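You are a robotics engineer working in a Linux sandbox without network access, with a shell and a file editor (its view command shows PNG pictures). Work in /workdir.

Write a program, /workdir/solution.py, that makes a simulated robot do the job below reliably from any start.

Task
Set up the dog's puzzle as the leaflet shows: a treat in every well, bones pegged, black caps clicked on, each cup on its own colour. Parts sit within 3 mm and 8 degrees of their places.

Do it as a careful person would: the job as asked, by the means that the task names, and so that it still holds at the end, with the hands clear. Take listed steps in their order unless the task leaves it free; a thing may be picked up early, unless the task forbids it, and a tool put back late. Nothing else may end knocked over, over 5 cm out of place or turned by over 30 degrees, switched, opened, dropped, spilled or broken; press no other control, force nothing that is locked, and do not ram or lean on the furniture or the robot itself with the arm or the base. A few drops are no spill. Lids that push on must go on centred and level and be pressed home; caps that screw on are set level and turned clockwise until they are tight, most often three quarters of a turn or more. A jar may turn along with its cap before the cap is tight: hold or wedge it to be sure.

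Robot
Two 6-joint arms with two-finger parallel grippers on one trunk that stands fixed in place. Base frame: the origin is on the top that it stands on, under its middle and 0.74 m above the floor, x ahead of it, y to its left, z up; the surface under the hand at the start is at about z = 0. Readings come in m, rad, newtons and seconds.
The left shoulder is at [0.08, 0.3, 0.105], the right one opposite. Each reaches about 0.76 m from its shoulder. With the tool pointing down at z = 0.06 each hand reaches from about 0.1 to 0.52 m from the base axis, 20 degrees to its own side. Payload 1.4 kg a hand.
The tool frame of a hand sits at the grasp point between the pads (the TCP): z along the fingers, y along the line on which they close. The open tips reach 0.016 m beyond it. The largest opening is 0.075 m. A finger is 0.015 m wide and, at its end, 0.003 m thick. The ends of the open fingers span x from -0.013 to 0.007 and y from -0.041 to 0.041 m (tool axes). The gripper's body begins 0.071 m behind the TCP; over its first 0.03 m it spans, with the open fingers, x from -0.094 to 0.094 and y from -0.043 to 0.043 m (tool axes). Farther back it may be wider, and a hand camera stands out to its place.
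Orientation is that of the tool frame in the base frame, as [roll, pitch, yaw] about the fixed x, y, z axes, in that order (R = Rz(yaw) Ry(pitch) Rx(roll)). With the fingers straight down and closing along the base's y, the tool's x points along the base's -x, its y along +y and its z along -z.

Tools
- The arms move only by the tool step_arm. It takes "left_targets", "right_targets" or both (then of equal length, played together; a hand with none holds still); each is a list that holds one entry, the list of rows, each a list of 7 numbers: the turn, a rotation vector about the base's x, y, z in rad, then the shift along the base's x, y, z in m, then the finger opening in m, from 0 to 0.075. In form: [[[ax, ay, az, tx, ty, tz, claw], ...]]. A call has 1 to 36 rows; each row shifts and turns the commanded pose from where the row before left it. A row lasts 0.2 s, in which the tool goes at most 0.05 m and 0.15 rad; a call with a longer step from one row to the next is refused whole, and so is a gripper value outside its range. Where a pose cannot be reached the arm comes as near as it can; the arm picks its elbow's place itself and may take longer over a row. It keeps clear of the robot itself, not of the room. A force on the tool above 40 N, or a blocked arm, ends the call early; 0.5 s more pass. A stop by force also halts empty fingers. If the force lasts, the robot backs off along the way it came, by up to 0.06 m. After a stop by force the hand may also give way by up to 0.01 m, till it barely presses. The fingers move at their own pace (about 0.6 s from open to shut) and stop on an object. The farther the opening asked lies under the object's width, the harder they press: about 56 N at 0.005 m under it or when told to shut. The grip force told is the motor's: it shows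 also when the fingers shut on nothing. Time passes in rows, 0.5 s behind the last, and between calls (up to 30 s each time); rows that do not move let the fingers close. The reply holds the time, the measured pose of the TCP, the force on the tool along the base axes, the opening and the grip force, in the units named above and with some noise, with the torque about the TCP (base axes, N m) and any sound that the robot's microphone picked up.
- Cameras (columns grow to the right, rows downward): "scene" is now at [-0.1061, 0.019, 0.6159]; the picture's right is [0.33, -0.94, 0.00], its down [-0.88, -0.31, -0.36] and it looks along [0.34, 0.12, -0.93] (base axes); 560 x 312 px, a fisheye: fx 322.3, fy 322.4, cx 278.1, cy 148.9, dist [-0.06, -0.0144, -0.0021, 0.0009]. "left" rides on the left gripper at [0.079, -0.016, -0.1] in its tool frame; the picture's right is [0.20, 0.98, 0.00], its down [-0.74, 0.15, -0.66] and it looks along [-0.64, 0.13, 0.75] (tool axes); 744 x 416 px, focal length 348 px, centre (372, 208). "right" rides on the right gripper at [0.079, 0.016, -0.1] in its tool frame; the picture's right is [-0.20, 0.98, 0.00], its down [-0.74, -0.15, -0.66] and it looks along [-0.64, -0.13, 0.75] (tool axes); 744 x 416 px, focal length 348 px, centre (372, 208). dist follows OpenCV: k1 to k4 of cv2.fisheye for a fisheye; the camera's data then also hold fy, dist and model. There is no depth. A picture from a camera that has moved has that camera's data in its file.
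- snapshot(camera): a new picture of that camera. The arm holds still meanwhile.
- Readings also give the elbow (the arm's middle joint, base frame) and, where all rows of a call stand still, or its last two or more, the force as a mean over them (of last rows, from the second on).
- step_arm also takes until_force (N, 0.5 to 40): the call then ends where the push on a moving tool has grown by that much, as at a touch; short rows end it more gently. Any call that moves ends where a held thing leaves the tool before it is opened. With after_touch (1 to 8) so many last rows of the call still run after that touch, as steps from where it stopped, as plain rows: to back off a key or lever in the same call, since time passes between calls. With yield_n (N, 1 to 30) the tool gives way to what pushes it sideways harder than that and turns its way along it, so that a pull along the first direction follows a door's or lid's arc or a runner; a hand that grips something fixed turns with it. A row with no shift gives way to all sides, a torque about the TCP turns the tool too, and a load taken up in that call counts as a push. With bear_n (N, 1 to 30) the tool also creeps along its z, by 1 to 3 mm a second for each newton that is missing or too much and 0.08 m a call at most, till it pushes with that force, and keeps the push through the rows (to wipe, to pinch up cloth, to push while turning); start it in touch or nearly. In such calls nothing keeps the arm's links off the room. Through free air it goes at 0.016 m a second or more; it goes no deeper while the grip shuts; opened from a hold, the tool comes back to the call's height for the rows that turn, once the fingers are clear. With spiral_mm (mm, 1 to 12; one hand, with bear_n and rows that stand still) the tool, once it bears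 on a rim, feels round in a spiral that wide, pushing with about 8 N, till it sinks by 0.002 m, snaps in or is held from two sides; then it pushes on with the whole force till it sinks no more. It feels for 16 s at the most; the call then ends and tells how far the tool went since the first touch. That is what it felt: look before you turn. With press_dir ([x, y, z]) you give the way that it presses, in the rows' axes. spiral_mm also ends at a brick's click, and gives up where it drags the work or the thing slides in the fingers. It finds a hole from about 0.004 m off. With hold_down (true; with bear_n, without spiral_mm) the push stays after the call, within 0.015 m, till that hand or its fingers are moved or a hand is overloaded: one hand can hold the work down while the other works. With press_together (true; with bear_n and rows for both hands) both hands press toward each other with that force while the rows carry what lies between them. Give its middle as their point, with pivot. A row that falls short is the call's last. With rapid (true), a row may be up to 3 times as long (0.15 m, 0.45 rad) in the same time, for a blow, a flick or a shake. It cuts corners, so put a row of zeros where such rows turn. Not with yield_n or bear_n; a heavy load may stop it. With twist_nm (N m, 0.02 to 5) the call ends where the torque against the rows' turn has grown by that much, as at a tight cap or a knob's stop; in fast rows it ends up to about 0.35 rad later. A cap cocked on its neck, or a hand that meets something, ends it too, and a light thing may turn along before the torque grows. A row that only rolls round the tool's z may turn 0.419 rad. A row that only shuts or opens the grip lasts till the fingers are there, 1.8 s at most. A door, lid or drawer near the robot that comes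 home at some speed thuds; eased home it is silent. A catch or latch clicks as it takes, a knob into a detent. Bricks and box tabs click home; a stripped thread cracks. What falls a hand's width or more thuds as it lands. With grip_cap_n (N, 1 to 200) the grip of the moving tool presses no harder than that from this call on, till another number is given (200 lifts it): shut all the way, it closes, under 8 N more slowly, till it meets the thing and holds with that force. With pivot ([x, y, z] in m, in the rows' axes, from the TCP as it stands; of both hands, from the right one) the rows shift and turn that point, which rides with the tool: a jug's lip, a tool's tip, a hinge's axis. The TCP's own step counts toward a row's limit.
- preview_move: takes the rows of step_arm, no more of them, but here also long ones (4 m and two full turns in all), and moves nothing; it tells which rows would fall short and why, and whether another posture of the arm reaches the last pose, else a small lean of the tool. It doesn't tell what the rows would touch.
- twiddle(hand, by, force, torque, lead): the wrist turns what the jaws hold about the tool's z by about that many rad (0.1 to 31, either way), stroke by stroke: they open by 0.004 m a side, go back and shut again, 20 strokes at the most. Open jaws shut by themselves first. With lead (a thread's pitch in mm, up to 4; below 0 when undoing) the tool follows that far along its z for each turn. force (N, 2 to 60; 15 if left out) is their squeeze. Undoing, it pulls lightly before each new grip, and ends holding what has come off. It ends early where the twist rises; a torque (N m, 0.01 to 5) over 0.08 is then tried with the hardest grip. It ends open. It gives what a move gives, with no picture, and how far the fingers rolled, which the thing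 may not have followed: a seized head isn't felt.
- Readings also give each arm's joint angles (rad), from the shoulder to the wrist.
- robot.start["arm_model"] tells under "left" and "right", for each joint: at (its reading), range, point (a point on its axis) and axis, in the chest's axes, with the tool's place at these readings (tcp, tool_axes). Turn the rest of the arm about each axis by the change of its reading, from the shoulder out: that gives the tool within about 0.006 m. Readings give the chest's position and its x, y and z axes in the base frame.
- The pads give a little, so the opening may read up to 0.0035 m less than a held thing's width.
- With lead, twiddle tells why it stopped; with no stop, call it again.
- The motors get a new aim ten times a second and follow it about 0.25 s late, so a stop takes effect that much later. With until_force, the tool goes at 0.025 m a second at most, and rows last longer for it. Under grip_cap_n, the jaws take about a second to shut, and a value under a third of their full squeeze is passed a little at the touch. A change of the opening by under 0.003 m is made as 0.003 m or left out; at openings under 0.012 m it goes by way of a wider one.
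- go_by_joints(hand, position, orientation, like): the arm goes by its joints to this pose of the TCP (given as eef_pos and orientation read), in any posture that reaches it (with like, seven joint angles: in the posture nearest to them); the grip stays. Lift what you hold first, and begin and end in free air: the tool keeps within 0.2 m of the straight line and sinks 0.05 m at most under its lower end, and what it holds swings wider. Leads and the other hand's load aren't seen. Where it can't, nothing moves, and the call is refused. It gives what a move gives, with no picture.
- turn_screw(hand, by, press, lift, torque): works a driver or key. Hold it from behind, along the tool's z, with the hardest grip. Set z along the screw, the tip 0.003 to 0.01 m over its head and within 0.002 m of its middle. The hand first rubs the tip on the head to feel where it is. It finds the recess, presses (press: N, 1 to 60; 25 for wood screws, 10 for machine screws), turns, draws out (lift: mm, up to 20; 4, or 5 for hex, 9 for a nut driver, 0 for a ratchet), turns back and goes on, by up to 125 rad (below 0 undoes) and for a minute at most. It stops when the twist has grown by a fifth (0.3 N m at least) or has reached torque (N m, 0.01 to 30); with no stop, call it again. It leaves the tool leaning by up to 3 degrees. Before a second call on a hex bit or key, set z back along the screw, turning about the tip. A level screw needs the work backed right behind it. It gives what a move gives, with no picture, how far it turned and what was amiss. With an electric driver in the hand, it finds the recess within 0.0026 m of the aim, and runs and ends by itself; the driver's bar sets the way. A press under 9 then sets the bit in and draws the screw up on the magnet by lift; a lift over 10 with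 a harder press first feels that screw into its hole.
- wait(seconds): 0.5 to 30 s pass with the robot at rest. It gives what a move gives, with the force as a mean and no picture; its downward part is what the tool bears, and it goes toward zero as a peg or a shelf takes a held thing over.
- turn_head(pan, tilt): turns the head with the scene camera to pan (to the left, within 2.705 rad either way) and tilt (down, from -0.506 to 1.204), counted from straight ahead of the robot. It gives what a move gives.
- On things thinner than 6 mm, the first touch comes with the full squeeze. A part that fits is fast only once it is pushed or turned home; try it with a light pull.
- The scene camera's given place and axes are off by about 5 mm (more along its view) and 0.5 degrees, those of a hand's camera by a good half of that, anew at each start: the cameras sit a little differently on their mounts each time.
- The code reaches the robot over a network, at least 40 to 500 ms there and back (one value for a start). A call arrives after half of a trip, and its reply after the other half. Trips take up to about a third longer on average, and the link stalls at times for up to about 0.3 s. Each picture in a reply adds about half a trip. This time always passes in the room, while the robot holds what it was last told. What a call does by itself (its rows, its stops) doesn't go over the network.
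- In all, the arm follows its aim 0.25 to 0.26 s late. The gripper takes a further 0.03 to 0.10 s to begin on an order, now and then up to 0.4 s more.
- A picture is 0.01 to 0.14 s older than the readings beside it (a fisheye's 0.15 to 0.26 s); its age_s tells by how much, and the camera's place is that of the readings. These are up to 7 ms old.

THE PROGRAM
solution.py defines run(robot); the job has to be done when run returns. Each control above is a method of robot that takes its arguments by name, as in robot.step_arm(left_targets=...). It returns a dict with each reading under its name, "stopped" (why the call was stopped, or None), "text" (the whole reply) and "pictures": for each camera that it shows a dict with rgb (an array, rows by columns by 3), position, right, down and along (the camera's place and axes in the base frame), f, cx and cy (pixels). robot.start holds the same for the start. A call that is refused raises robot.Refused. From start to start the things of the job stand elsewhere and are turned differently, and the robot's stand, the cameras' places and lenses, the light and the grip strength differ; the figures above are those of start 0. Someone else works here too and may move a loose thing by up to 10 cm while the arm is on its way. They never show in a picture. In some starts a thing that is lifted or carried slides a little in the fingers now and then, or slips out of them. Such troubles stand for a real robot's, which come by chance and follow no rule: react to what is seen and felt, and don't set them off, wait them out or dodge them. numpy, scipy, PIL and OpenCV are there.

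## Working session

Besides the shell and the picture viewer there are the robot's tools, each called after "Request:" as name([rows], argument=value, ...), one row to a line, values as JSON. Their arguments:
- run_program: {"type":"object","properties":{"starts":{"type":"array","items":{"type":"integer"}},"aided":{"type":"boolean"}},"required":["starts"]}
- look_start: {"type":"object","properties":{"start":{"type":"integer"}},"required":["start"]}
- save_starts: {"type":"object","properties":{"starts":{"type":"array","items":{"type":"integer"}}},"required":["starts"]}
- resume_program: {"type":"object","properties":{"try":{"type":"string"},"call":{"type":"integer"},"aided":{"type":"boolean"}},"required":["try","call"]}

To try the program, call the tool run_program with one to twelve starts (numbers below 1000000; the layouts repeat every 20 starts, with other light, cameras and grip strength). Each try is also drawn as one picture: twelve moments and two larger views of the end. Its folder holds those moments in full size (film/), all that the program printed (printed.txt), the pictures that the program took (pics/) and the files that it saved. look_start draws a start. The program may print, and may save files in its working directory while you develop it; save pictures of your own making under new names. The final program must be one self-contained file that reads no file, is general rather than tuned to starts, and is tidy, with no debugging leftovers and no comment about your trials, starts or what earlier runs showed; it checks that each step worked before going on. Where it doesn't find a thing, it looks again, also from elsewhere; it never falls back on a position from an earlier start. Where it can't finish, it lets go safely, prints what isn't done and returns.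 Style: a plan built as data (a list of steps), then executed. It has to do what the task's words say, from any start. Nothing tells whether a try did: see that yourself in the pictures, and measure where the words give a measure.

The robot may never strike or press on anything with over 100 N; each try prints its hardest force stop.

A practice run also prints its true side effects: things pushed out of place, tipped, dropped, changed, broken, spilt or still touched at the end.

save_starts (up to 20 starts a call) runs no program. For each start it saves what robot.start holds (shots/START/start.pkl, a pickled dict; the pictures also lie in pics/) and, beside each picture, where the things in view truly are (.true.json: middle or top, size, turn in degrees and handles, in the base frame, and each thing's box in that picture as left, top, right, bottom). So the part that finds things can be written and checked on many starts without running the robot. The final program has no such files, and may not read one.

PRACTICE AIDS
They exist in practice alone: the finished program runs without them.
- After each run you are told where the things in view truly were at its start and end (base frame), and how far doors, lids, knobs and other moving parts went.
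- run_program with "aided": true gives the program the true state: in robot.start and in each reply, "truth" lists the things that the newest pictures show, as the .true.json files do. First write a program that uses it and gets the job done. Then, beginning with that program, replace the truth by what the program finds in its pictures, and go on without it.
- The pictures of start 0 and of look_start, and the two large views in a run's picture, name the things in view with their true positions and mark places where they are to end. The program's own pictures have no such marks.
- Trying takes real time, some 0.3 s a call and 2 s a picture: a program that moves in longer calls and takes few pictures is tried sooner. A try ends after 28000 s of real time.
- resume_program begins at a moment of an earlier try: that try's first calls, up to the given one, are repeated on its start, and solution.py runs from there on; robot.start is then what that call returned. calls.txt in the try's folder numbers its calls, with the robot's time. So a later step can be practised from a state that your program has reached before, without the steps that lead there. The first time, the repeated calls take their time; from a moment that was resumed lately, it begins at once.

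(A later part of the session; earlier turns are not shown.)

```bash
cd /workdir; cat src/a_geometry.py src/b_vision.py src/bb_shapes.py
```

```text
"""Sets up the dog's puzzle in the leaflet's order: treats, bones, caps, pegs, cups.

The head camera tells roughly where things are. The hand cameras then fit each thing's outline,
and every look at the board also calibrates that arm. Lengths are in m, angles in rad, and a
pose is a pair (position, rotation matrix) in the base frame.
"""
from copy import copy
from dataclasses import dataclass, field
from itertools import permutations, product

import cv2
import numpy as np
from scipy.ndimage import binary_erosion
from scipy.spatial.transform import Rotation

# ---------------------------------------------------------------------------------- geometry

MOST_TROUBLES = 8  #D
def log(*a): pass  #D
def keep(*a, **k): pass  #D
X, Y, Z = np.eye(3)
ORIGIN = np.zeros(3), np.eye(3)


def turn(vector):
    return Rotation.from_rotvec(vector).as_matrix()


def turn_of(matrix):
    return Rotation.from_matrix(matrix).as_rotvec()


def about_x(a):
    c, s = np.cos(a), np.sin(a)
    return np.array([[1, 0, 0], [0, c, -s], [0, s, c]])


def about_y(a):
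    c, s = np.cos(a), np.sin(a)
    return np.array([[c, 0, s], [0, 1, 0], [-s, 0, c]])


def about_z(a):
    c, s = np.cos(a), np.sin(a)
    return np.array([[c, -s, 0], [s, c, 0], [0, 0, 1]])


def norm(v):
    return np.linalg.norm(v, axis=-1)


def dot(a, b):
    return (a * b).sum(-1)


def unit(v):
    return v / (norm(v)[..., None] + 1e-12)


def wrap(a):
    return (a + np.pi) % (2 * np.pi) - np.pi


def heading(v):
    return np.arctan2(v[1], v[0])


def level(a):
    """Level unit vectors with the headings a."""
    return np.stack([np.cos(a), np.sin(a), np.zeros_like(a)], -1)


def angle_between(a, b):
    return np.arccos(np.clip(unit(a) @ unit(b), -1, 1))


def swing(a, b):
    """The least rotation that takes direction a to direction b."""
    axis = np.cross(a, b)
    return turn((unit(axis) if norm(axis) > 1e-9 else X) * angle_between(a, b))


def chain(a, b):
    return a[0] + a[1] @ b[0], a[1] @ b[1]


def inverse(a):
    return -a[1].T @ a[0], a[1].T


def carry(pose, points):
    return np.asarray(points) @ pose[1].T + pose[0]


def shifted(pose, by):
    return pose[0] + by, pose[1]


def nudged(pose, step):
    return pose[0] + step[:3], turn(step[3:]) @ pose[1]


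def difference(a, b):
    return np.concatenate([a[0] - b[0], turn_of(a[1] @ b[1].T)])


def axes_along(up):
    """The axes whose z points along up and whose y is level."""
    return about_z(heading(up)) @ about_y(angle_between(up, Z))


def tool_axes(yaw, lean=0.0):
    """Fingers down, the camera facing along yaw; a lean points the fingers the way it faces."""
    return about_z(yaw) @ about_y(np.pi - lean)


# -------------------------------------------------------------------------------- kinematics

SIDE = {"left": 1.0, "right": -1.0}
UPPER_ARM, FOREARM, ELBOW_BEND, WRIST = 0.264, np.hypot(0.245, 0.06), np.arctan2(0.06, 0.245), 0.074
WRIST_TO_TCP = np.array([0.044, 0.0, 0.1663])
JOINT_LOW = np.array([-2.583, -1.536, ELBOW_BEND + 0.15, -1.536, 0.035, -2.059])
JOINT_HIGH = np.array([3.019, 2.059, 3.054, 1.536, 3.107, 2.059])
FULL_GAP = 0.075
TIP = 0.0165
PAD = np.array([-0.002, 0.0, TIP - 0.005])


def arm_base(hand):
    return np.array([0.06, 0.3 * SIDE[hand], 0.105])


def links(hand, q):
    """The tool's pose, and a point on and the direction of each joint's axis."""
    s = SIDE[hand]
    base = arm_base(hand)
    r1 = about_z(-s * q[0])
    shoulder = base + 0.02 * r1[:, 0]
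    elbow = shoulder + UPPER_ARM * (r1 @ about_y(q[1]))[:, 2]
    r3 = r1 @ about_y(q[1] + q[2] - np.pi / 2)
    wrist = elbow + r3 @ [0.245, 0.0, 0.06]
    r4 = r3 @ about_y(q[3])
    palm = wrist + WRIST * r4[:, 0]
    axes = r4 @ about_z(s * (q[4] - np.pi / 2)) @ about_x(-s * q[5]) @ about_y(np.pi / 2)
    points = np.array([base, shoulder, elbow, wrist, palm, palm])
    directions = np.array([-s * Z, r1[:, 1], r1[:, 1], r1[:, 1], s * r4[:, 2], -s * axes[:, 2]])
    return (palm + axes @ WRIST_TO_TCP, axes), points, directions


def forward(hand, q):
    return links(hand, q)[0]


def solve_joints(hand, pose):
    """The joint angles for a tool pose (or an array of them), elbow up; NaN where the arm is too short."""
    s = SIDE[hand]
    x, y, z = np.moveaxis(pose[0] - pose[1] @ WRIST_TO_TCP - arm_base(hand), -1, 0)
    bearing = np.arctan2(y, x)
    (y_out, y_across, y_up), (z_out, z_across, z_up) = (
        (dot(axis, level(bearing)), dot(axis, level(bearing + np.pi / 2)), axis[..., 2])
        for axis in (pose[1][..., 1], pose[1][..., 2]))
    pitch, side = np.arctan2(-z_up, z_out), np.arcsin(np.clip(z_across, -1, 1))
    out, up = np.hypot(x, y) - 0.02 - WRIST * np.cos(pitch), z + WRIST * np.sin(pitch)
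    cosine = (out**2 + up**2 - UPPER_ARM**2 - FOREARM**2) / (2 * UPPER_ARM * FOREARM)
    fold = np.arccos(np.where(np.abs(cosine) < 1, cosine, np.nan))
    q2 = np.arctan2(out, up) - np.arctan2(FOREARM * np.sin(fold), UPPER_ARM + FOREARM * cosine)
    q3 = fold + ELBOW_BEND
    roll = np.arctan2(y_out * np.sin(pitch) + y_up * np.cos(pitch),
                      y_across * np.cos(side) + (y_up * np.sin(pitch) - y_out * np.cos(pitch)) * np.sin(side))
    return np.stack([-s * bearing, q2, q3, pitch - q2 - q3 + np.pi / 2, np.pi / 2 + s * side, -s * roll], -1)


def joint_margins(q):
    return np.nan_to_num(np.minimum(q - JOINT_LOW, JOINT_HIGH - q), nan=-1.0)


def jacobian(hand, q, point=np.zeros(3)):
    """Shift of a point of the tool and turn of the tool, per joint."""
    pose, points, directions = links(hand, q)
    return np.vstack([np.cross(directions, carry(pose, point) - points).T, directions.T])


def gravity_torques(hand, q):
    pose, points, directions = links(hand, q)
    masses = [((points[1] + points[2]) / 2, 1.2, 2), ((points[2] + points[3]) / 2, 1.0, 3),
              (points[4], 0.7, 4), (points[4] + pose[1] @ [0.01, 0.0, 0.07], 0.6, 6)]
    torques = np.zeros(6)
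    for centre, kg, n in masses:
        lever = centre - points[:n]
        torques[:n] += 9.81 * kg * (lever[:, 0] * directions[:n, 1] - lever[:, 1] * directions[:n, 0])
    return torques


# ------------------------------------------------------------------------ pictures and colours

# name: (middle hue, hue half-width, saturation range, brightness range)
COLOURS = {
    "blue": (211, 18, (0.22, 1.1), (0.10, 1.1)),
    "green": (128, 28, (0.28, 1.1), (0.08, 1.1)),
    "red": (1, 15, (0.33, 1.1), (0.12, 1.1)),
    "yellow": (50, 9, (0.36, 1.1), (0.12, 1.1)),
    "purple": (272, 26, (0.22, 1.1), (0.10, 1.1)),
    "orange": (24, 9, (0.62, 1.1), (0.15, 1.1)),
    "tan": (38, 9, (0.30, 0.90), (0.12, 1.1)),
    "marrow": (6, 18, (0.30, 1.1), (0.08, 0.70)),
    "white": (0, 999, (-1, 0.22), (0.42, 1.1)),
    "black": (0, 999, (-1, 0.30), (-1, 0.36)),
    "grey": (0, 999, (-1, 0.28), (-1, 0.52)),
    "dark": (0, 999, (-1, 1.1), (-1, 0.42)),
    "warm": (32, 18, (0.2, 1.1), (0.12, 1.1)),
    "wood": (30, 11, (0.16, 0.72), (0.12, 1.1)),
    "mat": (0, 999, (-1, 0.25), (0.14, 0.62)),
    "any": (0, 999, (-1, 1.1), (-1, 1.1)),
}
COLOUR_INDEX = {name: i for i, name in enumerate(COLOURS)}
COLOUR_TABLE = np.array([[h, w, *s, *v] for h, w, s, v in COLOURS.values()], np.float32)
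BRIGHTER = np.array([{"white": 1, "black": -1}.get(name, 0) for name in COLOURS])


def to_hsv(rgb):
    return cv2.cvtColor(np.float32(rgb).reshape(1, -1, 3) / 255, cv2.COLOR_RGB2HSV).reshape(rgb.shape)


def likeness(hsv, colour):
    """How well colours match a named colour (or an array of colour numbers), from 0 to 1."""
    row = COLOUR_TABLE[COLOUR_INDEX[colour] if isinstance(colour, str) else colour]
    hue, width, s_low, s_high, v_low, v_high = np.moveaxis(row, -1, 0)
    h, s, v = np.moveaxis(hsv, -1, 0)
    inside = np.minimum.reduce([(width - np.abs((h - hue + 180) % 360 - 180)) / 6, (s - s_low) / 0.1,
                                (s_high - s) / 0.1, (v - v_low) / 0.1, (v_high - v) / 0.1])
    return np.clip(inside + 0.5, 0, 1)


def sample(image, pixels):
    flat = np.float32(pixels).reshape(-1, pixels.shape[-2], 2)
    values = cv2.remap(image, flat, None, cv2.INTER_LINEAR, borderMode=cv2.BORDER_REPLICATE)
    return values.reshape(pixels.shape[:-1] + image.shape[2:])


class View:
    """A picture, the pose of its camera, and a mask of the pixels that the robot hides."""

    def __init__(self, picture, pose=None):
        self.rgb = cv2.GaussianBlur(np.float32(picture["rgb"]), (0, 0), 0.6)
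        self.hsv = to_hsv(self.rgb)
        axes = np.array([picture["right"], picture["down"], picture["along"]]).T
        self.pose = pose or (np.array(picture["position"]), turn(turn_of(axes)))
        self.focal = np.array([picture["f"], picture.get("fy", picture["f"])])
        self.centre = np.array([picture["cx"], picture["cy"]]) - 0.5
        self.fisheye = [*picture["dist"][::-1], 1.0] if "dist" in picture else None
        self.hidden = np.zeros(self.rgb.shape[:2], np.uint8)

    def project(self, points):
        local = (np.asarray(points) - self.pose[0]) @ self.pose[1]
        if self.fisheye is None:
            scale = 1 / np.maximum(local[..., 2], 0.005)
        else:
            radius = norm(local[..., :2]) + 1e-9
            angle = np.minimum(np.arctan2(radius, local[..., 2]), 1.5)
            scale = angle * np.polyval(self.fisheye, angle**2) / radius
        return local[..., :2] * scale[..., None] * self.focal + self.centre

    def on_plane(self, pixels, height):
        """Where the rays through pixels meet a level plane."""
        flat = (np.asarray(pixels, float) - self.centre) / self.focal
        if self.fisheye is not None:
            angle = radius = norm(flat) + 1e-9
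            for _ in range(8):
                angle = radius / np.polyval(self.fisheye, angle**2)
            flat = flat * (np.tan(angle) / radius)[..., None]
        rays = np.concatenate([flat, np.ones_like(flat[..., :1])], -1) @ self.pose[1].T
        return self.pose[0] + rays * (height - self.pose[0][2]) / np.minimum(rays[..., 2:], -0.05)

    def seen_from(self, pose):
        """A copy with another pose and a mask of its own."""
        other = copy(self)
        other.pose, other.hidden = pose, self.hidden.copy()
        return other

    def hide(self, points, margin=0):
        """Masks the hull of the points."""
        hull = cv2.convexHull(np.int32(np.clip(self.project(points), -5000, 5000).round()))
        cv2.fillConvexPoly(self.hidden, hull, 1)
        if margin:
            cv2.polylines(self.hidden, [hull], True, 1, 2 * margin)

    def shows(self, pixels, border=4):
        size = np.array(self.hidden.shape[::-1])
        column, row = np.moveaxis(np.clip(pixels.round(), 0, size - 1).astype(int), -1, 0)
        return ((pixels >= border) & (pixels < size - border)).all(-1) & (self.hidden[row, column] == 0)


# ------------------------------------------------------------------------------ outline fitting

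def edge(points, tangents, outward, inner, outer="any"):
    """Outline samples: point, tangent, outward direction, and the colours inside and outside."""
    columns = np.broadcast_arrays(points, tangents, outward)
    colours = np.tile([COLOUR_INDEX[inner], COLOUR_INDEX[outer]], (len(points), 1))
    return np.hstack([*columns, colours])


def line(a, b, outward, count, inner, outer="any"):
    a, b = np.array(a, float), np.array(b, float)
    points = a + np.outer((np.arange(count) + 0.5) / count, b - a)
    return edge(points, unit(b - a), np.array(outward, float), inner, outer)


def circle(centre, radius, count, inner, outer="any"):
    outward = level((np.arange(count) + 0.5) * 2 * np.pi / count)
    return edge(np.array(centre) + radius * outward, np.cross(Z, outward), outward, inner, outer)


def behind_column(points, eye, foot, radius, height):
    """Which points an upright cylinder hides from the eye."""
    rays = eye - points
    offset = points[:, :2] - foot[:2]
    a, b = (rays[:, :2] ** 2).sum(1) + 1e-12, (rays[:, :2] * offset).sum(1)
    root = b**2 - a * ((offset**2).sum(1) - radius**2)
    half = np.sqrt(np.maximum(root, 0))
    enter, leave = np.maximum((-b - half) / a, 0), (-b + half) / a
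    return ((root > 0) & (leave > 0) & (points[:, 2] + enter * rays[:, 2] < foot[2] + height)
            & (points[:, 2] + leave * rays[:, 2] > foot[2]))


def cast(view, outline, pose):
    """The samples of an outline that a view shows: points, pixels, outward normals, colours."""
    samples = outline(carry(inverse(pose), view.pose[0]))
    points = carry(pose, samples[:, :3])
    pixels = view.project(points)
    along, out = (view.project(points + 1e-4 * samples[:, i:i + 3] @ pose[1].T) - pixels for i in (3, 6))
    normals = unit(along[:, ::-1] * [1, -1])
    normals *= np.where((normals * out).sum(1) < 0, -1, 1)[:, None]
    seen = view.shows(pixels)
    return points[seen], pixels[seen], normals[seen], samples[seen, 9:].astype(int)


def edge_strength(before, after, inside, outside, colours):
    """Colour step between two sides of an edge, and how well the sides have the right colours."""
    inner, outer = colours[:, :1], colours[:, 1:]
    contrast = np.clip(BRIGHTER[inner] * np.log((inside[..., 2] + 0.02) / (outside[..., 2] + 0.02)) / 0.3, -0.5, 1)
    unlike = 1 - 0.6 * likeness(outside, inner) * (1 - contrast)
    beyond = np.where(outer == COLOUR_INDEX["any"], unlike, likeness(outside, outer))
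    return norm(after - before), likeness(inside, inner) * beyond


def find_edges(view, pixels, normals, colours, reach):
    """How far along its normal each sample's edge lies, and how clear it is (0 to 1)."""
    offsets = np.arange(-reach - 3.5, reach + 3.6, 0.5)
    rgb = sample(view.rgb, pixels[:, None] + normals[:, None] * offsets[:, None])
    hsv = to_hsv(rgb)
    step, match = edge_strength(rgb[:, 3:-7], rgb[:, 7:-3], hsv[:, :-10], hsv[:, 10:], colours)
    offsets = offsets[5:-5]
    peak = np.zeros(step.shape, bool)
    peak[:, 1:-1] = (step[:, 1:-1] >= step[:, :-2]) & (step[:, 1:-1] > step[:, 2:])
    clear = peak * match * step**2 / (step**2 + 14.0**2)
    best = np.clip((clear * step**0.3 * np.exp(-0.5 * (offsets / reach) ** 2)).argmax(1), 2, len(offsets) - 3)
    rows = np.arange(len(best))
    a, b, c = (step[rows, best + i] for i in (-2, 0, 2))
    fine = np.clip((a - c) / (2 * np.minimum(a - 2 * b + c, -1e-6)), -1, 1)
    return offsets[best] + fine, clear[rows, best]


@dataclass
class Fit:
    pose: tuple
    score: float = 0.0
    count: int = 0
    information: np.ndarray = None


def spread(*sigmas):
    """The information matrix of independent errors."""
    return np.diag(1 / np.array(sigmas, float) ** 2)


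def fit_outline(views, outline, pose, information, reaches, prior=None):
    """Moves a pose till the outline lies on the edges in the views, held loosely to a prior."""
    prior = prior or pose
    fit = Fit(pose)
    for reach in reaches:
        rows, offsets, clear = [], [], []
        for view in views:
            points, pixels, normals, colours = cast(view, outline, pose)
            if len(points):
                offset, clarity = find_edges(view, pixels, normals, colours, reach)
                slope = np.stack([((view.project(points + 1e-5 * a) - pixels) * normals).sum(1) / 1e-5
                                  for a in (X, Y, Z)], 1)
                rows.append(np.hstack([slope, np.cross(points - pose[0], slope)]))
                offsets.append(offset)
                clear.append(clarity)
        if sum(map(len, rows)) < 10:
            return Fit(pose)
        rows, offsets, clear = np.vstack(rows), np.concatenate(offsets), np.concatenate(clear)
        step = np.zeros(6)
        for width in (reach / 2, reach / 3, reach / 4):
            weights = clear / (1 + ((offsets - rows @ step) / width) ** 2) / max(1.0, reach / 3) ** 2
            seen = (rows.T * weights) @ rows
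            step = np.linalg.solve(seen + information,
                                   (rows.T * weights) @ offsets - information @ difference(pose, prior))
        pose = nudged(pose, step)
        agree = clear * np.exp(-0.5 * ((offsets - rows @ step) / 0.8) ** 2)
        fit = Fit(pose, agree.mean(), len(agree), seen)
    return fit


def camera_seen(view, fit, truth):
    """The camera's true pose and its covariance, from the fit of a thing whose pose is known."""
    camera = chain(truth, chain(inverse(fit.pose), view.pose))
    lever = np.eye(6)
    lever[:3, 3:] = np.cross(np.eye(3), camera[0] - truth[0]).T
    return camera, lever @ np.linalg.inv(fit.information + np.eye(6)) @ lever.T


def search_shifts(view, outline, pose, span, stride=2.0):
    """Scores the outline at shifts within span pixels; gives the shifts and their scores."""
    _, pixels, normals, colours = cast(view, outline, pose)
    steps = np.arange(-span, span + 0.1, stride)
    shifts = np.stack(np.meshgrid(steps, steps), -1).reshape(-1, 2)
    if len(pixels) < 10:
        return shifts, np.zeros(len(shifts))
    thin = slice(None, None, 1 + len(pixels) // 160)
    depth = np.clip(norm(pixels.std(0)) / 5, 1.3, 2.5)
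    pixels, normals, colours = pixels[thin, None] + shifts, normals[thin, None], colours[thin]
    before, after = (sample(view.rgb, pixels + side * normals) for side in (-depth, depth))
    step, match = edge_strength(before, after, to_hsv(before), to_hsv(after), colours)
    seen = view.shows(pixels)
    return shifts, (seen * match * step**2 / (step**2 + 25.0**2)).sum(0) / (0.7 * seen.sum(0) + 0.3 * len(seen))


# ------------------------------------------------------------------------- the board and the hand

MAT_TOP, BOARD_TOP = 0.009, 0.039
BOARD_HALF = np.array([0.09, 0.14])
RINGS = [np.array([-0.052, y, 0.0]) for y in (0.102, 0.034, -0.034, -0.102)]
POSTS = [np.array([0.052, y, 0.0]) for y in (0.068, -0.068)]
BONE_WELLS = [post + Y * side for post in POSTS for side in (0.036, -0.036)]
PEG_HOLES = [post - X * 0.032 for post in POSTS]
RING_RADIUS, COLLAR_RADIUS, COLLAR_BORE, COLLAR_HEIGHT = 0.026, 0.0175, 0.01315, 0.0074
WELL_RADIUS, HOLE_RADIUS, CHAMFER = 0.01258, 0.00435, 0.00125
POST_RADIUS, POST_HEIGHT = 0.0051, 0.036
CUP_COLOURS = ("purple", "yellow", "red", "green")


def board_outline(ring_colours):
    def outline(eye):
        parts = []
        for ring, colour in zip(RINGS, ring_colours):
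            rim = circle(ring + Z * 0.0001, RING_RADIUS, 48, colour, "blue")
            parts.append(rim[~behind_column(rim[:, :3], eye, ring, COLLAR_RADIUS + 0.001, COLLAR_HEIGHT + 0.001)])
        for centre, radius, count in [(c, WELL_RADIUS, 32) for c in BONE_WELLS] + [(c, HOLE_RADIUS, 16) for c in PEG_HOLES]:
            rim = circle(centre, radius, count, "dark", "blue")
            rays = eye - rim[:, :3]
            near = (rays * rim[:, 6:9]).sum(1) > rays[:, 2]
            rim[:, :3] += CHAMFER * np.where(near[:, None], rim[:, 6:9], -Z)
            parts.append(rim)
        for post in POSTS:
            for side in (-1, 1):
                out = level(heading(eye - post) + side * np.arccos(min(POST_RADIUS / norm((eye - post)[:2]), 1)))
                foot = post + POST_RADIUS * out
                parts.append(line(foot + Z * 0.002, foot + Z * (POST_HEIGHT - 0.003), out, 14, "white"))
        corners = [np.append(BOARD_HALF * signs, 0) for signs in ((1, 1), (-1, 1), (-1, -1), (1, -1))]
        for a, b in zip(corners, corners[1:] + corners[:1]):
            parts.append(line(a, b, np.cross(b - a, Z), 40, "blue"))
        return np.vstack(parts)
    return outline


# Corners of a finger in the tool frame; y counts outward from its pad.
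PAD_TIP_NEAR, PAD_TIP_FAR = np.array([0.0052, 0.0005, TIP]), np.array([-0.0079, 0.0005, TIP])
PAD_ROOT_NEAR, PAD_ROOT_FAR = np.array([0.0052, 0.0005, -0.0395]), np.array([-0.0478, 0.0005, -0.0395])
BACK_TIP, BACK_KINK = np.array([0.0052, 0.0033, TIP]), np.array([0.0067, 0.0073, -0.0129])
BACK_ROOT, BACK_HEEL = np.array([0.0067, 0.0225, -0.0495]), np.array([0.0067, 0.026, -0.07])
CAMERA_MOUNT = {"left": (np.array([0.079, -0.016, -0.1]), turn([-0.5996, -0.488, 1.3036])),
                "right": (np.array([0.079, 0.016, -0.1]), turn([-0.5147, -0.6322, 1.6899]))}


def on_finger(points, side, gap):
    return (np.array(points) + Y * gap / 2) * [1, side, 1]


def finger_outline(gap):
    def outline(eye):
        parts = []
        for side in (1, -1):
            edges = [(BACK_TIP, BACK_KINK, Y, 12), (BACK_KINK, BACK_ROOT, Y, 20), (PAD_TIP_NEAR, BACK_TIP, Z, 3)]
            if side * eye[1] < gap / 2 - 0.002:
                edges += [(PAD_TIP_FAR, PAD_ROOT_FAR, -X, 24), (PAD_TIP_FAR, PAD_TIP_NEAR, Z, 6)]
            else:
                edges += [(PAD_TIP_NEAR, PAD_ROOT_NEAR, -Y, 24)]
            for a, b, outward, count in edges:
                trim = unit(b - a) * 0.001 + (b - a) * 0.05
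                a, b = on_finger([a + trim, b - trim - (b - a) * 0.08 * (count > 12)], side, gap)
                parts.append(line(a, b, outward * [1, side, 1], count, "grey"))
        return np.vstack(parts)
    return outline


def hide_fingers(view, pose, gap):
    far_kink = BACK_KINK * [0, 1, 1] - X * 0.025
    end = [PAD_TIP_NEAR, PAD_TIP_FAR, BACK_TIP, BACK_KINK, far_kink, PAD_ROOT_NEAR, PAD_ROOT_FAR]
    root = [BACK_KINK, far_kink, BACK_ROOT, BACK_HEEL, PAD_ROOT_FAR, PAD_ROOT_NEAR - Z * 0.04]
    for side, piece in product((1, -1), (end, root)):
        view.hide(carry(pose, on_finger(piece, side, gap)), margin=2)
    view.hide(carry(pose, list(product((0.007, -0.06), (-0.06, 0.06), (-0.06, -0.09)))), margin=2)


# ----------------------------------------------------------------------------------- the parts

class Shape:
    """A solid made of lofts (stacks of closed rings), with round marks on its faces."""
    VOXEL = 0.0005
    STRIDES = np.array([0.0015, 0.003, 0.005, 0.008, 0.012, 0.017, 0.023, 0.03])

    def __init__(self, colour, lofts, marks=(), spacing=0.0014):
        self.colour = colour
        self.corners = np.vstack([loft.reshape(-1, 3) for loft in lofts])
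        self.low, self.high = self.corners.min(0), self.corners.max(0)
        edges = [part for loft in lofts for part in self.loft_edges(loft, spacing)]
        for centre, radius, inner in marks:
            facing = np.tile(Z * np.sign(centre[2] - self.low[2] - 0.001), (24, 1))
            edges.append(np.hstack([circle(centre, radius, 24, inner, colour), facing, -facing]))
        self.edges = np.vstack(edges)
        self.crease = np.abs((self.edges[:, 11:14] * self.edges[:, 14:]).sum(1)) < 0.3
        self.solid = np.zeros(self.voxel(self.high)[::-1] + 2, np.uint8)
        for loft, layer in product(lofts, range(len(self.solid))):
            z, heights = self.low[2] + (layer - 1) * self.VOXEL, loft[:, 0, 2]
            if heights[0] <= z <= heights[-1]:
                ring = np.array([np.interp(z, heights, v) for v in loft.reshape(len(loft), -1).T]).reshape(-1, 3)
                cv2.fillPoly(self.solid[layer], [np.int32(self.voxel(ring)[:, :2])], 1)
        self.solid = binary_erosion(self.solid, iterations=2)

    def voxel(self, points):
        return np.round((points - self.low) / self.VOXEL).astype(int) + 1

    def loft_edges(self, loft, spacing):
        ahead = np.roll(loft, -1, 1)
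        sides = unit(np.cross(ahead[:-1] - loft[:-1], loft[1:] - loft[:-1]))
        faces = np.concatenate([[0 * loft[0] - Z], sides, [0 * loft[0] + Z]])
        for edges in ((loft, ahead, faces[:-1], faces[1:]), (loft[:-1], loft[1:], np.roll(sides, 1, 1), sides)):
            starts, ends, a, b = (v.reshape(-1, 3) for v in edges)
            counts = np.diff(np.round(np.cumsum(norm(ends - starts)) / spacing), prepend=0).astype(int)
            i = np.repeat(np.arange(len(counts)), counts)
            parts = np.concatenate([(np.arange(n) + 0.5) / n for n in counts])[:, None]
            samples = edge(starts[i] + (ends - starts)[i] * parts, unit(ends - starts)[i], unit(a + b)[i], self.colour)
            yield np.hstack([samples, a[i], b[i]])

    def __call__(self, eye):
        """The outline as seen from an eye: silhouettes, sharp creases and marks."""
        rays = eye - self.edges[:, :3]
        a, b = (rays * self.edges[:, 11:14]).sum(1) > 0, (rays * self.edges[:, 14:]).sum(1) > 0
        chosen = (a != b) | (a & self.crease)
        samples = self.edges[chosen, :11]
        samples[(a & b)[chosen], 10] = COLOUR_INDEX[self.colour]
        cells = self.voxel(samples[:, None, :3] + unit(rays[chosen])[:, None] * self.STRIDES[:, None])
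        x, y, z = np.moveaxis(np.clip(cells, 0, np.array(self.solid.shape[::-1]) - 1), -1, 0)
        return samples[~self.solid[z, y, x].any(1)]


def turned(*profile, facets=40):
    """The loft of a round solid from its (radius, height) profile in mm."""
    return np.array([r * level(np.arange(facets) * 2 * np.pi / facets) + Z * z for r, z in profile]) / 1000


def bone_plate(half_width=15.35, lobe=(10.0, 48.7, 12.0), tab=(42.4, 10.6), thickness=7.0):
    across, along, radius = lobe
    arc = np.linspace(-np.arccos((half_width - across) / radius), np.arccos(-across / radius), 22)
    quarter = [across, along, 0] + radius * level(arc)
    half = np.vstack([quarter, quarter[-2::-1] * [-1, 1, 1], [[-half_width, tab[1], 0], [-tab[0], tab[1], 0]]])
    ring = np.vstack([half, half[::-1] * [1, -1, 1]])
    return np.array([ring - Z * 12, ring + Z * (thickness - 12)]) / 1000


@dataclass(eq=False)
class Kind:
    """A kind of part. Its frame sits in the middle of its height, with z up its axis."""
    name: str
    shape: Shape
    width: float            # across the place where it is gripped
    floor: float            # how far down its axis the fingertips go, gripping from above
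    waist: float            # where on its axis it is gripped from the side
    squeeze: float          # N
    bulk: list              # drums that hold it (centre, radius, half height), the gripped one first
    round: bool = True
    reversible: bool = False

    @property
    def half(self):
        return self.shape.high[2]


TAB_HOLE = np.array([-0.032, 0.0, -0.005])
TREAT = Kind("treat", Shape("tan", [turned((9.8, -9), (11, -7.8), (11, 7.8), (9.8, 9))],
                            [(Z * z, 0.006, "marrow") for z in (-0.009, 0.009)]),
             0.022, -0.003, 0.0, 6.0, [(Z * 0, 0.011, 0.009)], reversible=True)
BONE = Kind("bone", Shape("white", [bone_plate(), turned((11.9, -5), (11.9, 12))],
                          [(Z * 0.012, 0.0053, "dark"), (TAB_HOLE, 0.0044, "dark")]),
            0.024, -0.002, 0.004, 25.0,
            [(Z * 0.0035, 0.012, 0.0085), (TAB_HOLE - Z * 0.0035, 0.014, 0.0035)]
            + [(Y * y - Z * 0.0085, 0.023 if abs(y) > 0.04 else 0.018, 0.0035) for y in (-0.047, -0.02, 0, 0.02, 0.047)],
            round=False)
CAP = Kind("cap", Shape("black", [turned((10.7, -9), (11.5, -8.2), (11.5, 7), (10.9, 8.4), (9.5, 9))],
                        [(Z * -0.009, 0.0052, "black")]),
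           0.023, -0.005, 0.0, 40.0, [(Z * 0, 0.0115, 0.009)])
PEG = Kind("peg", Shape("orange", [turned((3.2, -19), (3.8, -18.4), (3.8, -2), (6.8, -1.99), (8.9, 0.2), (8.9, 15.9),
                                          (8, 18.1), (5.8, 19))]),
           0.018, 0.003, 0.008, 25.0, [(Z * 0.008, 0.009, 0.011), (Z * -0.011, 0.004, 0.008)])
CUPS = {colour: Kind(f"{colour} cup", Shape(colour, [turned((22, -21), (21.6, -10.3), (18.2, -3.2), (16.1, 19.5), (14.8, 21), facets=56)]),
                     0.035, 0.003, 0.009, 12.0, [(Z * 0.009, 0.018, 0.012), (Z * -0.012, 0.022, 0.009)])
        for colour in CUP_COLOURS}
KIT = {TREAT: 8, BONE: 2, CAP: 2, PEG: 2, **{cup: 1 for cup in CUPS.values()}}


@dataclass(eq=False)
class Part:
    kind: Kind
    pose: tuple
    score: float = 0.0
    doubt: float = 0.008    # how far off the pose may be

    @property
    def tilt(self):
        return angle_between(self.pose[1][:, 2], Z)

    def columns(self):
        """Upright columns (x, y, radius, top, firmness) that hold the part. A spot that may be a shadow isn't firm."""
        firm = self.doubt < 0.006 or self.score > 0.5 and self.kind not in (TREAT, CAP)
        up, flat = abs(np.cos(self.tilt)), np.sin(self.tilt)
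        return [[*centre[:2], min(radius + half * flat, np.hypot(radius, half)) + self.doubt / 2,
                 centre[2] + half * up + radius * flat, firm]
                for middle, radius, half in self.kind.bulk for centre in [carry(self.pose, middle)]]


def resting(kind, place, axes):
    """The pose of a part that has these axes and whose lowest point is at the place's height."""
    return place - Z * (kind.shape.corners @ axes[2]).min(), axes


def lying(kind, yaw):
    """The axes of a part on its side, with its top toward yaw."""
    return about_z(yaw) @ about_y(np.pi / 2 - {PEG: 0.33}.get(kind, 0.0) + 0.11 * (kind in CUPS.values()))
```

```bash
cd /workdir; cat src/c_arm.py
```

```text
# ----------------------------------------------------------------------------------- the arms

class Trouble(Exception):
    """A step went wrong in a way that another look and another try may mend."""


class NoWay(Trouble):
    """An arm can't get somewhere; it hasn't moved."""


class Calibration:
    """Where an arm's tool truly is, from its readings.

    The unknowns are the joints' zero errors, their sag under gravity, the hand camera's mount,
    and how far the board lies from where it is taken to be.
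    """
    ZERO, SAG, MOUNT, STAND = slice(0, 6), slice(6, 12), slice(12, 18), slice(18, 21)
    USUAL = np.concatenate([np.zeros(6), [0, 0.0012, 0.003, 0.008, 0.012, 0], np.zeros(9)])
    PRIOR = spread(*[0.03] * 6, 1e-5, 0.001, 0.003, 0.008, 0.015, 0.005, *[0.003] * 3, *[0.005] * 3, 0.008, 0.008, 0.0008)
    SCATTER = np.diag([0.0004] * 3 + [0.0015] * 3) ** 2

    def __init__(self, hand):
        self.hand = hand
        self.values = self.USUAL.copy()
        self.information = self.PRIOR
        self.sightings = []
        self.mount_seen = []

    @property
    def mount(self):
        return nudged(CAMERA_MOUNT[self.hand], self.values[self.MOUNT])

    def joint_errors(self, q):
        return self.values[self.ZERO] + self.values[self.SAG] * gravity_torques(self.hand, q)

    def tool(self, q):
        return shifted(forward(self.hand, q + self.joint_errors(q)), self.values[self.STAND])

    def joints(self, pose):
        """The readings at which the tool truly has this pose."""
        q = solve_joints(self.hand, shifted(pose, -self.values[self.STAND]))
        return q - self.joint_errors(q - self.values[self.ZERO])

    def slopes(self, q):
        """How the camera's pose changes with each unknown."""
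        by_joint = jacobian(self.hand, q, self.mount[0])
        return np.hstack([by_joint, by_joint * gravity_torques(self.hand, q), np.kron(np.eye(2), self.tool(q)[1]), np.eye(6, 3)])

    def update(self):
        for _ in range(3):
            lhs, rhs = self.PRIOR.copy(), self.PRIOR @ (self.USUAL - self.values)
            for mount, doubt in self.mount_seen:
                weight = np.linalg.inv(doubt)
                lhs[self.MOUNT, self.MOUNT] += weight
                rhs[self.MOUNT] += weight @ difference(mount, self.mount)
            for q, camera, doubt in self.sightings:
                miss = difference(camera, chain(self.tool(q), self.mount))
                rows, weight = self.slopes(q), np.linalg.inv(doubt + self.SCATTER)
                weight /= (1 + miss @ weight @ miss / 40) ** (len(self.sightings) > 5)
                lhs += rows.T @ weight @ rows
                rhs += rows.T @ weight @ miss
            self.values = self.values + np.linalg.solve(lhs, rhs)
            self.information = lhs


class Arm:
    """Moves one arm to true poses. Friction leaves each joint behind its aim, so the aim leads."""
    LIMIT_MARGIN = 0.04

    def __init__(self, robot, hand):
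        self.robot, self.hand = robot, hand
        self.calibration = Calibration(hand)
        self.lead = np.array([[-0.009, -0.022, -0.019, -0.014, -0.012, -0.011],
                              [0.009, 0.017, 0.013, 0.012, 0.013, 0.011]])
        self.opening = FULL_GAP
        self.held = None
        self.heard = ""
        self.adrift = False     # whether a push or a stop has left the aim unknown
        self.read(robot.start)
        self.aim = self.q.copy()

    def read(self, reply):
        axes = Rotation.from_euler("xyz", reply[f"{self.hand}_orientation"]).as_matrix()
        q = solve_joints(self.hand, (np.array(reply[f"{self.hand}_eef_pos"]), axes))
        self.q = np.delete(reply[f"{self.hand}_joint angles"], 2) if np.isnan(q).any() else q
        self.gap = reply[f"{self.hand}_finger_gap"]
        self.force = np.array(reply[f"{self.hand}_force"])  #D
        self.heard += str(reply.get("heard", ""))
        self.reply = reply

    @property
    def pose(self):
        return self.calibration.tool(self.q)

    def joints(self, pose, spare=0.0):
        """The readings for a true pose, or None where it is out of reach."""
        q = self.calibration.joints(pose)
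        return q if joint_margins(q).min() > self.LIMIT_MARGIN + spare else None

    def play(self, rows, **options):
        """Plays rows of a shift and a turn each."""
        for first in range(0, len(rows), 36):
            call = [[float(v) for v in (*row[3:], *row[:3], self.opening)] for row in rows[first:first + 36]]
            self.read(self.robot.step_arm(**{f"{self.hand}_targets": [call]}, **options))
            if self.reply["stopped"] or "out of reach" in self.reply["text"]:
                self.adrift = True
                raise Trouble(f"the {self.hand} arm stopped: {self.reply['stopped'] or 'out of reach'}")

    def send(self, aims):
        """Plays joint aims, one a row."""
        poses = [forward(self.hand, q) for q in [self.aim, *aims]]
        rows = []
        for a, b in zip(poses, poses[1:]):
            step = difference(b, a)
            pieces = int(np.ceil(max(norm(step[:3]) / 0.048, norm(step[3:]) / 0.145, 1e-9)))
            rows += [step / pieces] * pieces
        self.play(rows)
        self.aim = np.array(aims[-1])

    def follow(self, path):
        """Goes through joint readings, one a row, and leaves each aim where friction holds the joint best."""
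        start, aim, at, aims = self.q, self.aim, self.q, []
        sense, travel = np.zeros(6), np.zeros(6)
        needed = np.ptp([start, *path], axis=0) > 0.0015
        for q in path:
            moves = needed & (np.abs(q - at) > 0.0008)
            new_sense = np.where(moves, np.sign(q - at), sense)
            travel = np.where(new_sense == sense, travel, 0) + moves * np.abs(q - at)
            sense = new_sense
            lead = np.where(sense > 0, self.lead[1], self.lead[0])
            if not aims:
                aims.append(np.where(moves, at + 0.7 * lead, aim))
            aim = np.where(moves, q + lead, aim)
            at = np.where(moves, q, at)
            aims.append(aim)
        self.send(aims + [aim] * 4 + [at + self.lead.mean(0)])
        for j in np.flatnonzero(travel > 0.0008):
            side = int(sense[j] > 0)
            lead = np.clip((aim[j] - self.q[j]) * sense[j], 0.002, 0.045) * sense[j]
            self.lead[side, j] += 0.6 * (lead - self.lead[side, j])

    def sweep(self, stops):
        """Goes by its joints through the stops, easing in and out."""
        stops = np.array([self.q, *stops])
        lengths = [max(norm(difference(forward(self.hand, a), forward(self.hand, b))[:3]) / 0.035,
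                       np.abs(a - b).max() / 0.11, 1e-3) for a, b in zip(stops, stops[1:])]
        marks = np.concatenate([[0], np.cumsum(lengths)])
        count = int(np.ceil(marks[-1])) + 2
        pace = np.minimum(np.minimum(np.arange(count) + 0.7, np.arange(count)[::-1] + 0.4), 2)
        at = np.cumsum(pace) / pace.sum() * marks[-1]
        self.follow(np.stack([np.interp(at, marks, stops[:, j]) for j in range(6)], 1))

    def slide(self, pose, pace=0.008):
        """Goes in a straight line to a true pose, at pace metres a row."""
        start = self.pose
        step = difference(pose, start)
        count = int(np.ceil(max(norm(step[:3]) / pace, norm(step[3:]) / 0.08, 1e-9)))
        path = [self.calibration.joints(nudged(start, step * part)) for part in np.arange(1, count + 1) / count]
        if joint_margins(np.array(path)).min() < 0.02:
            raise Trouble(f"a pose is out of the {self.hand} arm's reach")
        self.follow(path)

    def settle(self, pose, point=PAD, within=0.0005):
        """Slides to a true pose, and trims the joints that best bring a point of the tool home."""
        weights = np.array([1, 1, 0.6, 0.07, 0.07, 0.05])
        if norm(difference(pose, self.pose) * weights) > 0.002:
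            self.slide(pose)
        for _ in range(3):
            miss = difference(chain(pose, (point, np.eye(3))), chain(self.pose, (point, np.eye(3)))) * weights
            log('   settle', miss[:3] / weights[:3] * 1000, np.degrees(miss[3:] / weights[3:]))  #D
            slopes, options = jacobian(self.hand, self.q, point) * weights[:, None], []
            for chosen in np.array(list(product((0, 1), repeat=6))):
                change = np.linalg.lstsq(slopes * chosen, miss, rcond=1e-3)[0]
                scatter = norm(slopes.T) * chosen * (0.0016 + 0.1 * np.abs(change))
                options.append((norm(np.append(miss - slopes @ change, scatter)), change))
            left, change = min(options, key=lambda option: option[0])
            if norm(miss) < within or left > 0.9 * norm(miss):
                return
            self.follow([self.q + change])

    def as_read(self, shift):
        """A true shift of the tool, as the readings would tell it."""
        slopes = jacobian(self.hand, self.q + self.calibration.joint_errors(self.q))
        return jacobian(self.hand, self.q) @ np.linalg.solve(slopes, np.append(shift, np.zeros(3)))

    def bear(self, force, rows, sideways=np.zeros(3), **options):
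        """Lets the tool creep straight down till it pushes with the force."""
        self.adrift = True
        try:
            self.play([self.as_read(sideways) / rows] * rows, bear_n=force, press_dir=self.as_read(-Z)[:3].tolist(), **options)
        except Trouble as trouble:
            log('   bear:', trouble)  #D
            if "spiral_mm" not in options:
                raise
        log('   bear', force, options, self.force, self.reply['text'].split('head pan, tilt')[1].split('\n', 1)[1:])  #D

    def rise(self, height):
        """Goes straight up. If the aim is unknown, it is then set afresh."""
        if not self.adrift:
            return self.slide(shifted(self.pose, Z * height))
        goal = self.pose[0][2] + height
        for _ in range(3):
            left = goal - self.pose[0][2]
            if left > 0.006:
                rows = int(left / 0.008) + 2
                self.play([self.as_read(Z * (left + 0.006)) / rows] * rows)
        self.aim = self.q + self.lead.mean(0)
        position, axes = forward(self.hand, self.aim)
        self.read(self.robot.go_by_joints(hand=self.hand, position=position.tolist(),
                                          orientation=Rotation.from_matrix(axes).as_euler("xyz").tolist(),
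                                          like=list(self.reply[f"{self.hand}_joint angles"])))
        self.adrift = False
        log('   resync', 'short %.1f' % ((goal - self.pose[0][2]) * 1000), self.lead.ravel() * 1000)  #D

    def set_fingers(self, opening, rows=3, **options):
        self.opening = float(np.clip(opening, 0, FULL_GAP))
        self.play([np.zeros(6)] * rows, **options)

    def look(self):
        picture = self.robot.snapshot(camera=self.hand)["pictures"][self.hand]
        view = View(picture, chain(self.pose, self.calibration.mount))
        hide_fingers(view, self.pose, self.gap)
        return view

    def fit_mount(self, view):
        """Learns the camera's mount from where the empty fingers show in a view."""
        own = copy(view)
        own.pose, own.hidden = self.calibration.mount, np.zeros_like(view.hidden)
        fit = fit_outline([own], finger_outline(self.gap), ORIGIN, spread(*[0.004] * 3, *[0.005] * 3), (12, 8, 5, 3, 2))
        if fit.score > 0.35:
            self.calibration.mount_seen.append(camera_seen(own, fit, ORIGIN))
            self.calibration.update()
        return fit
```

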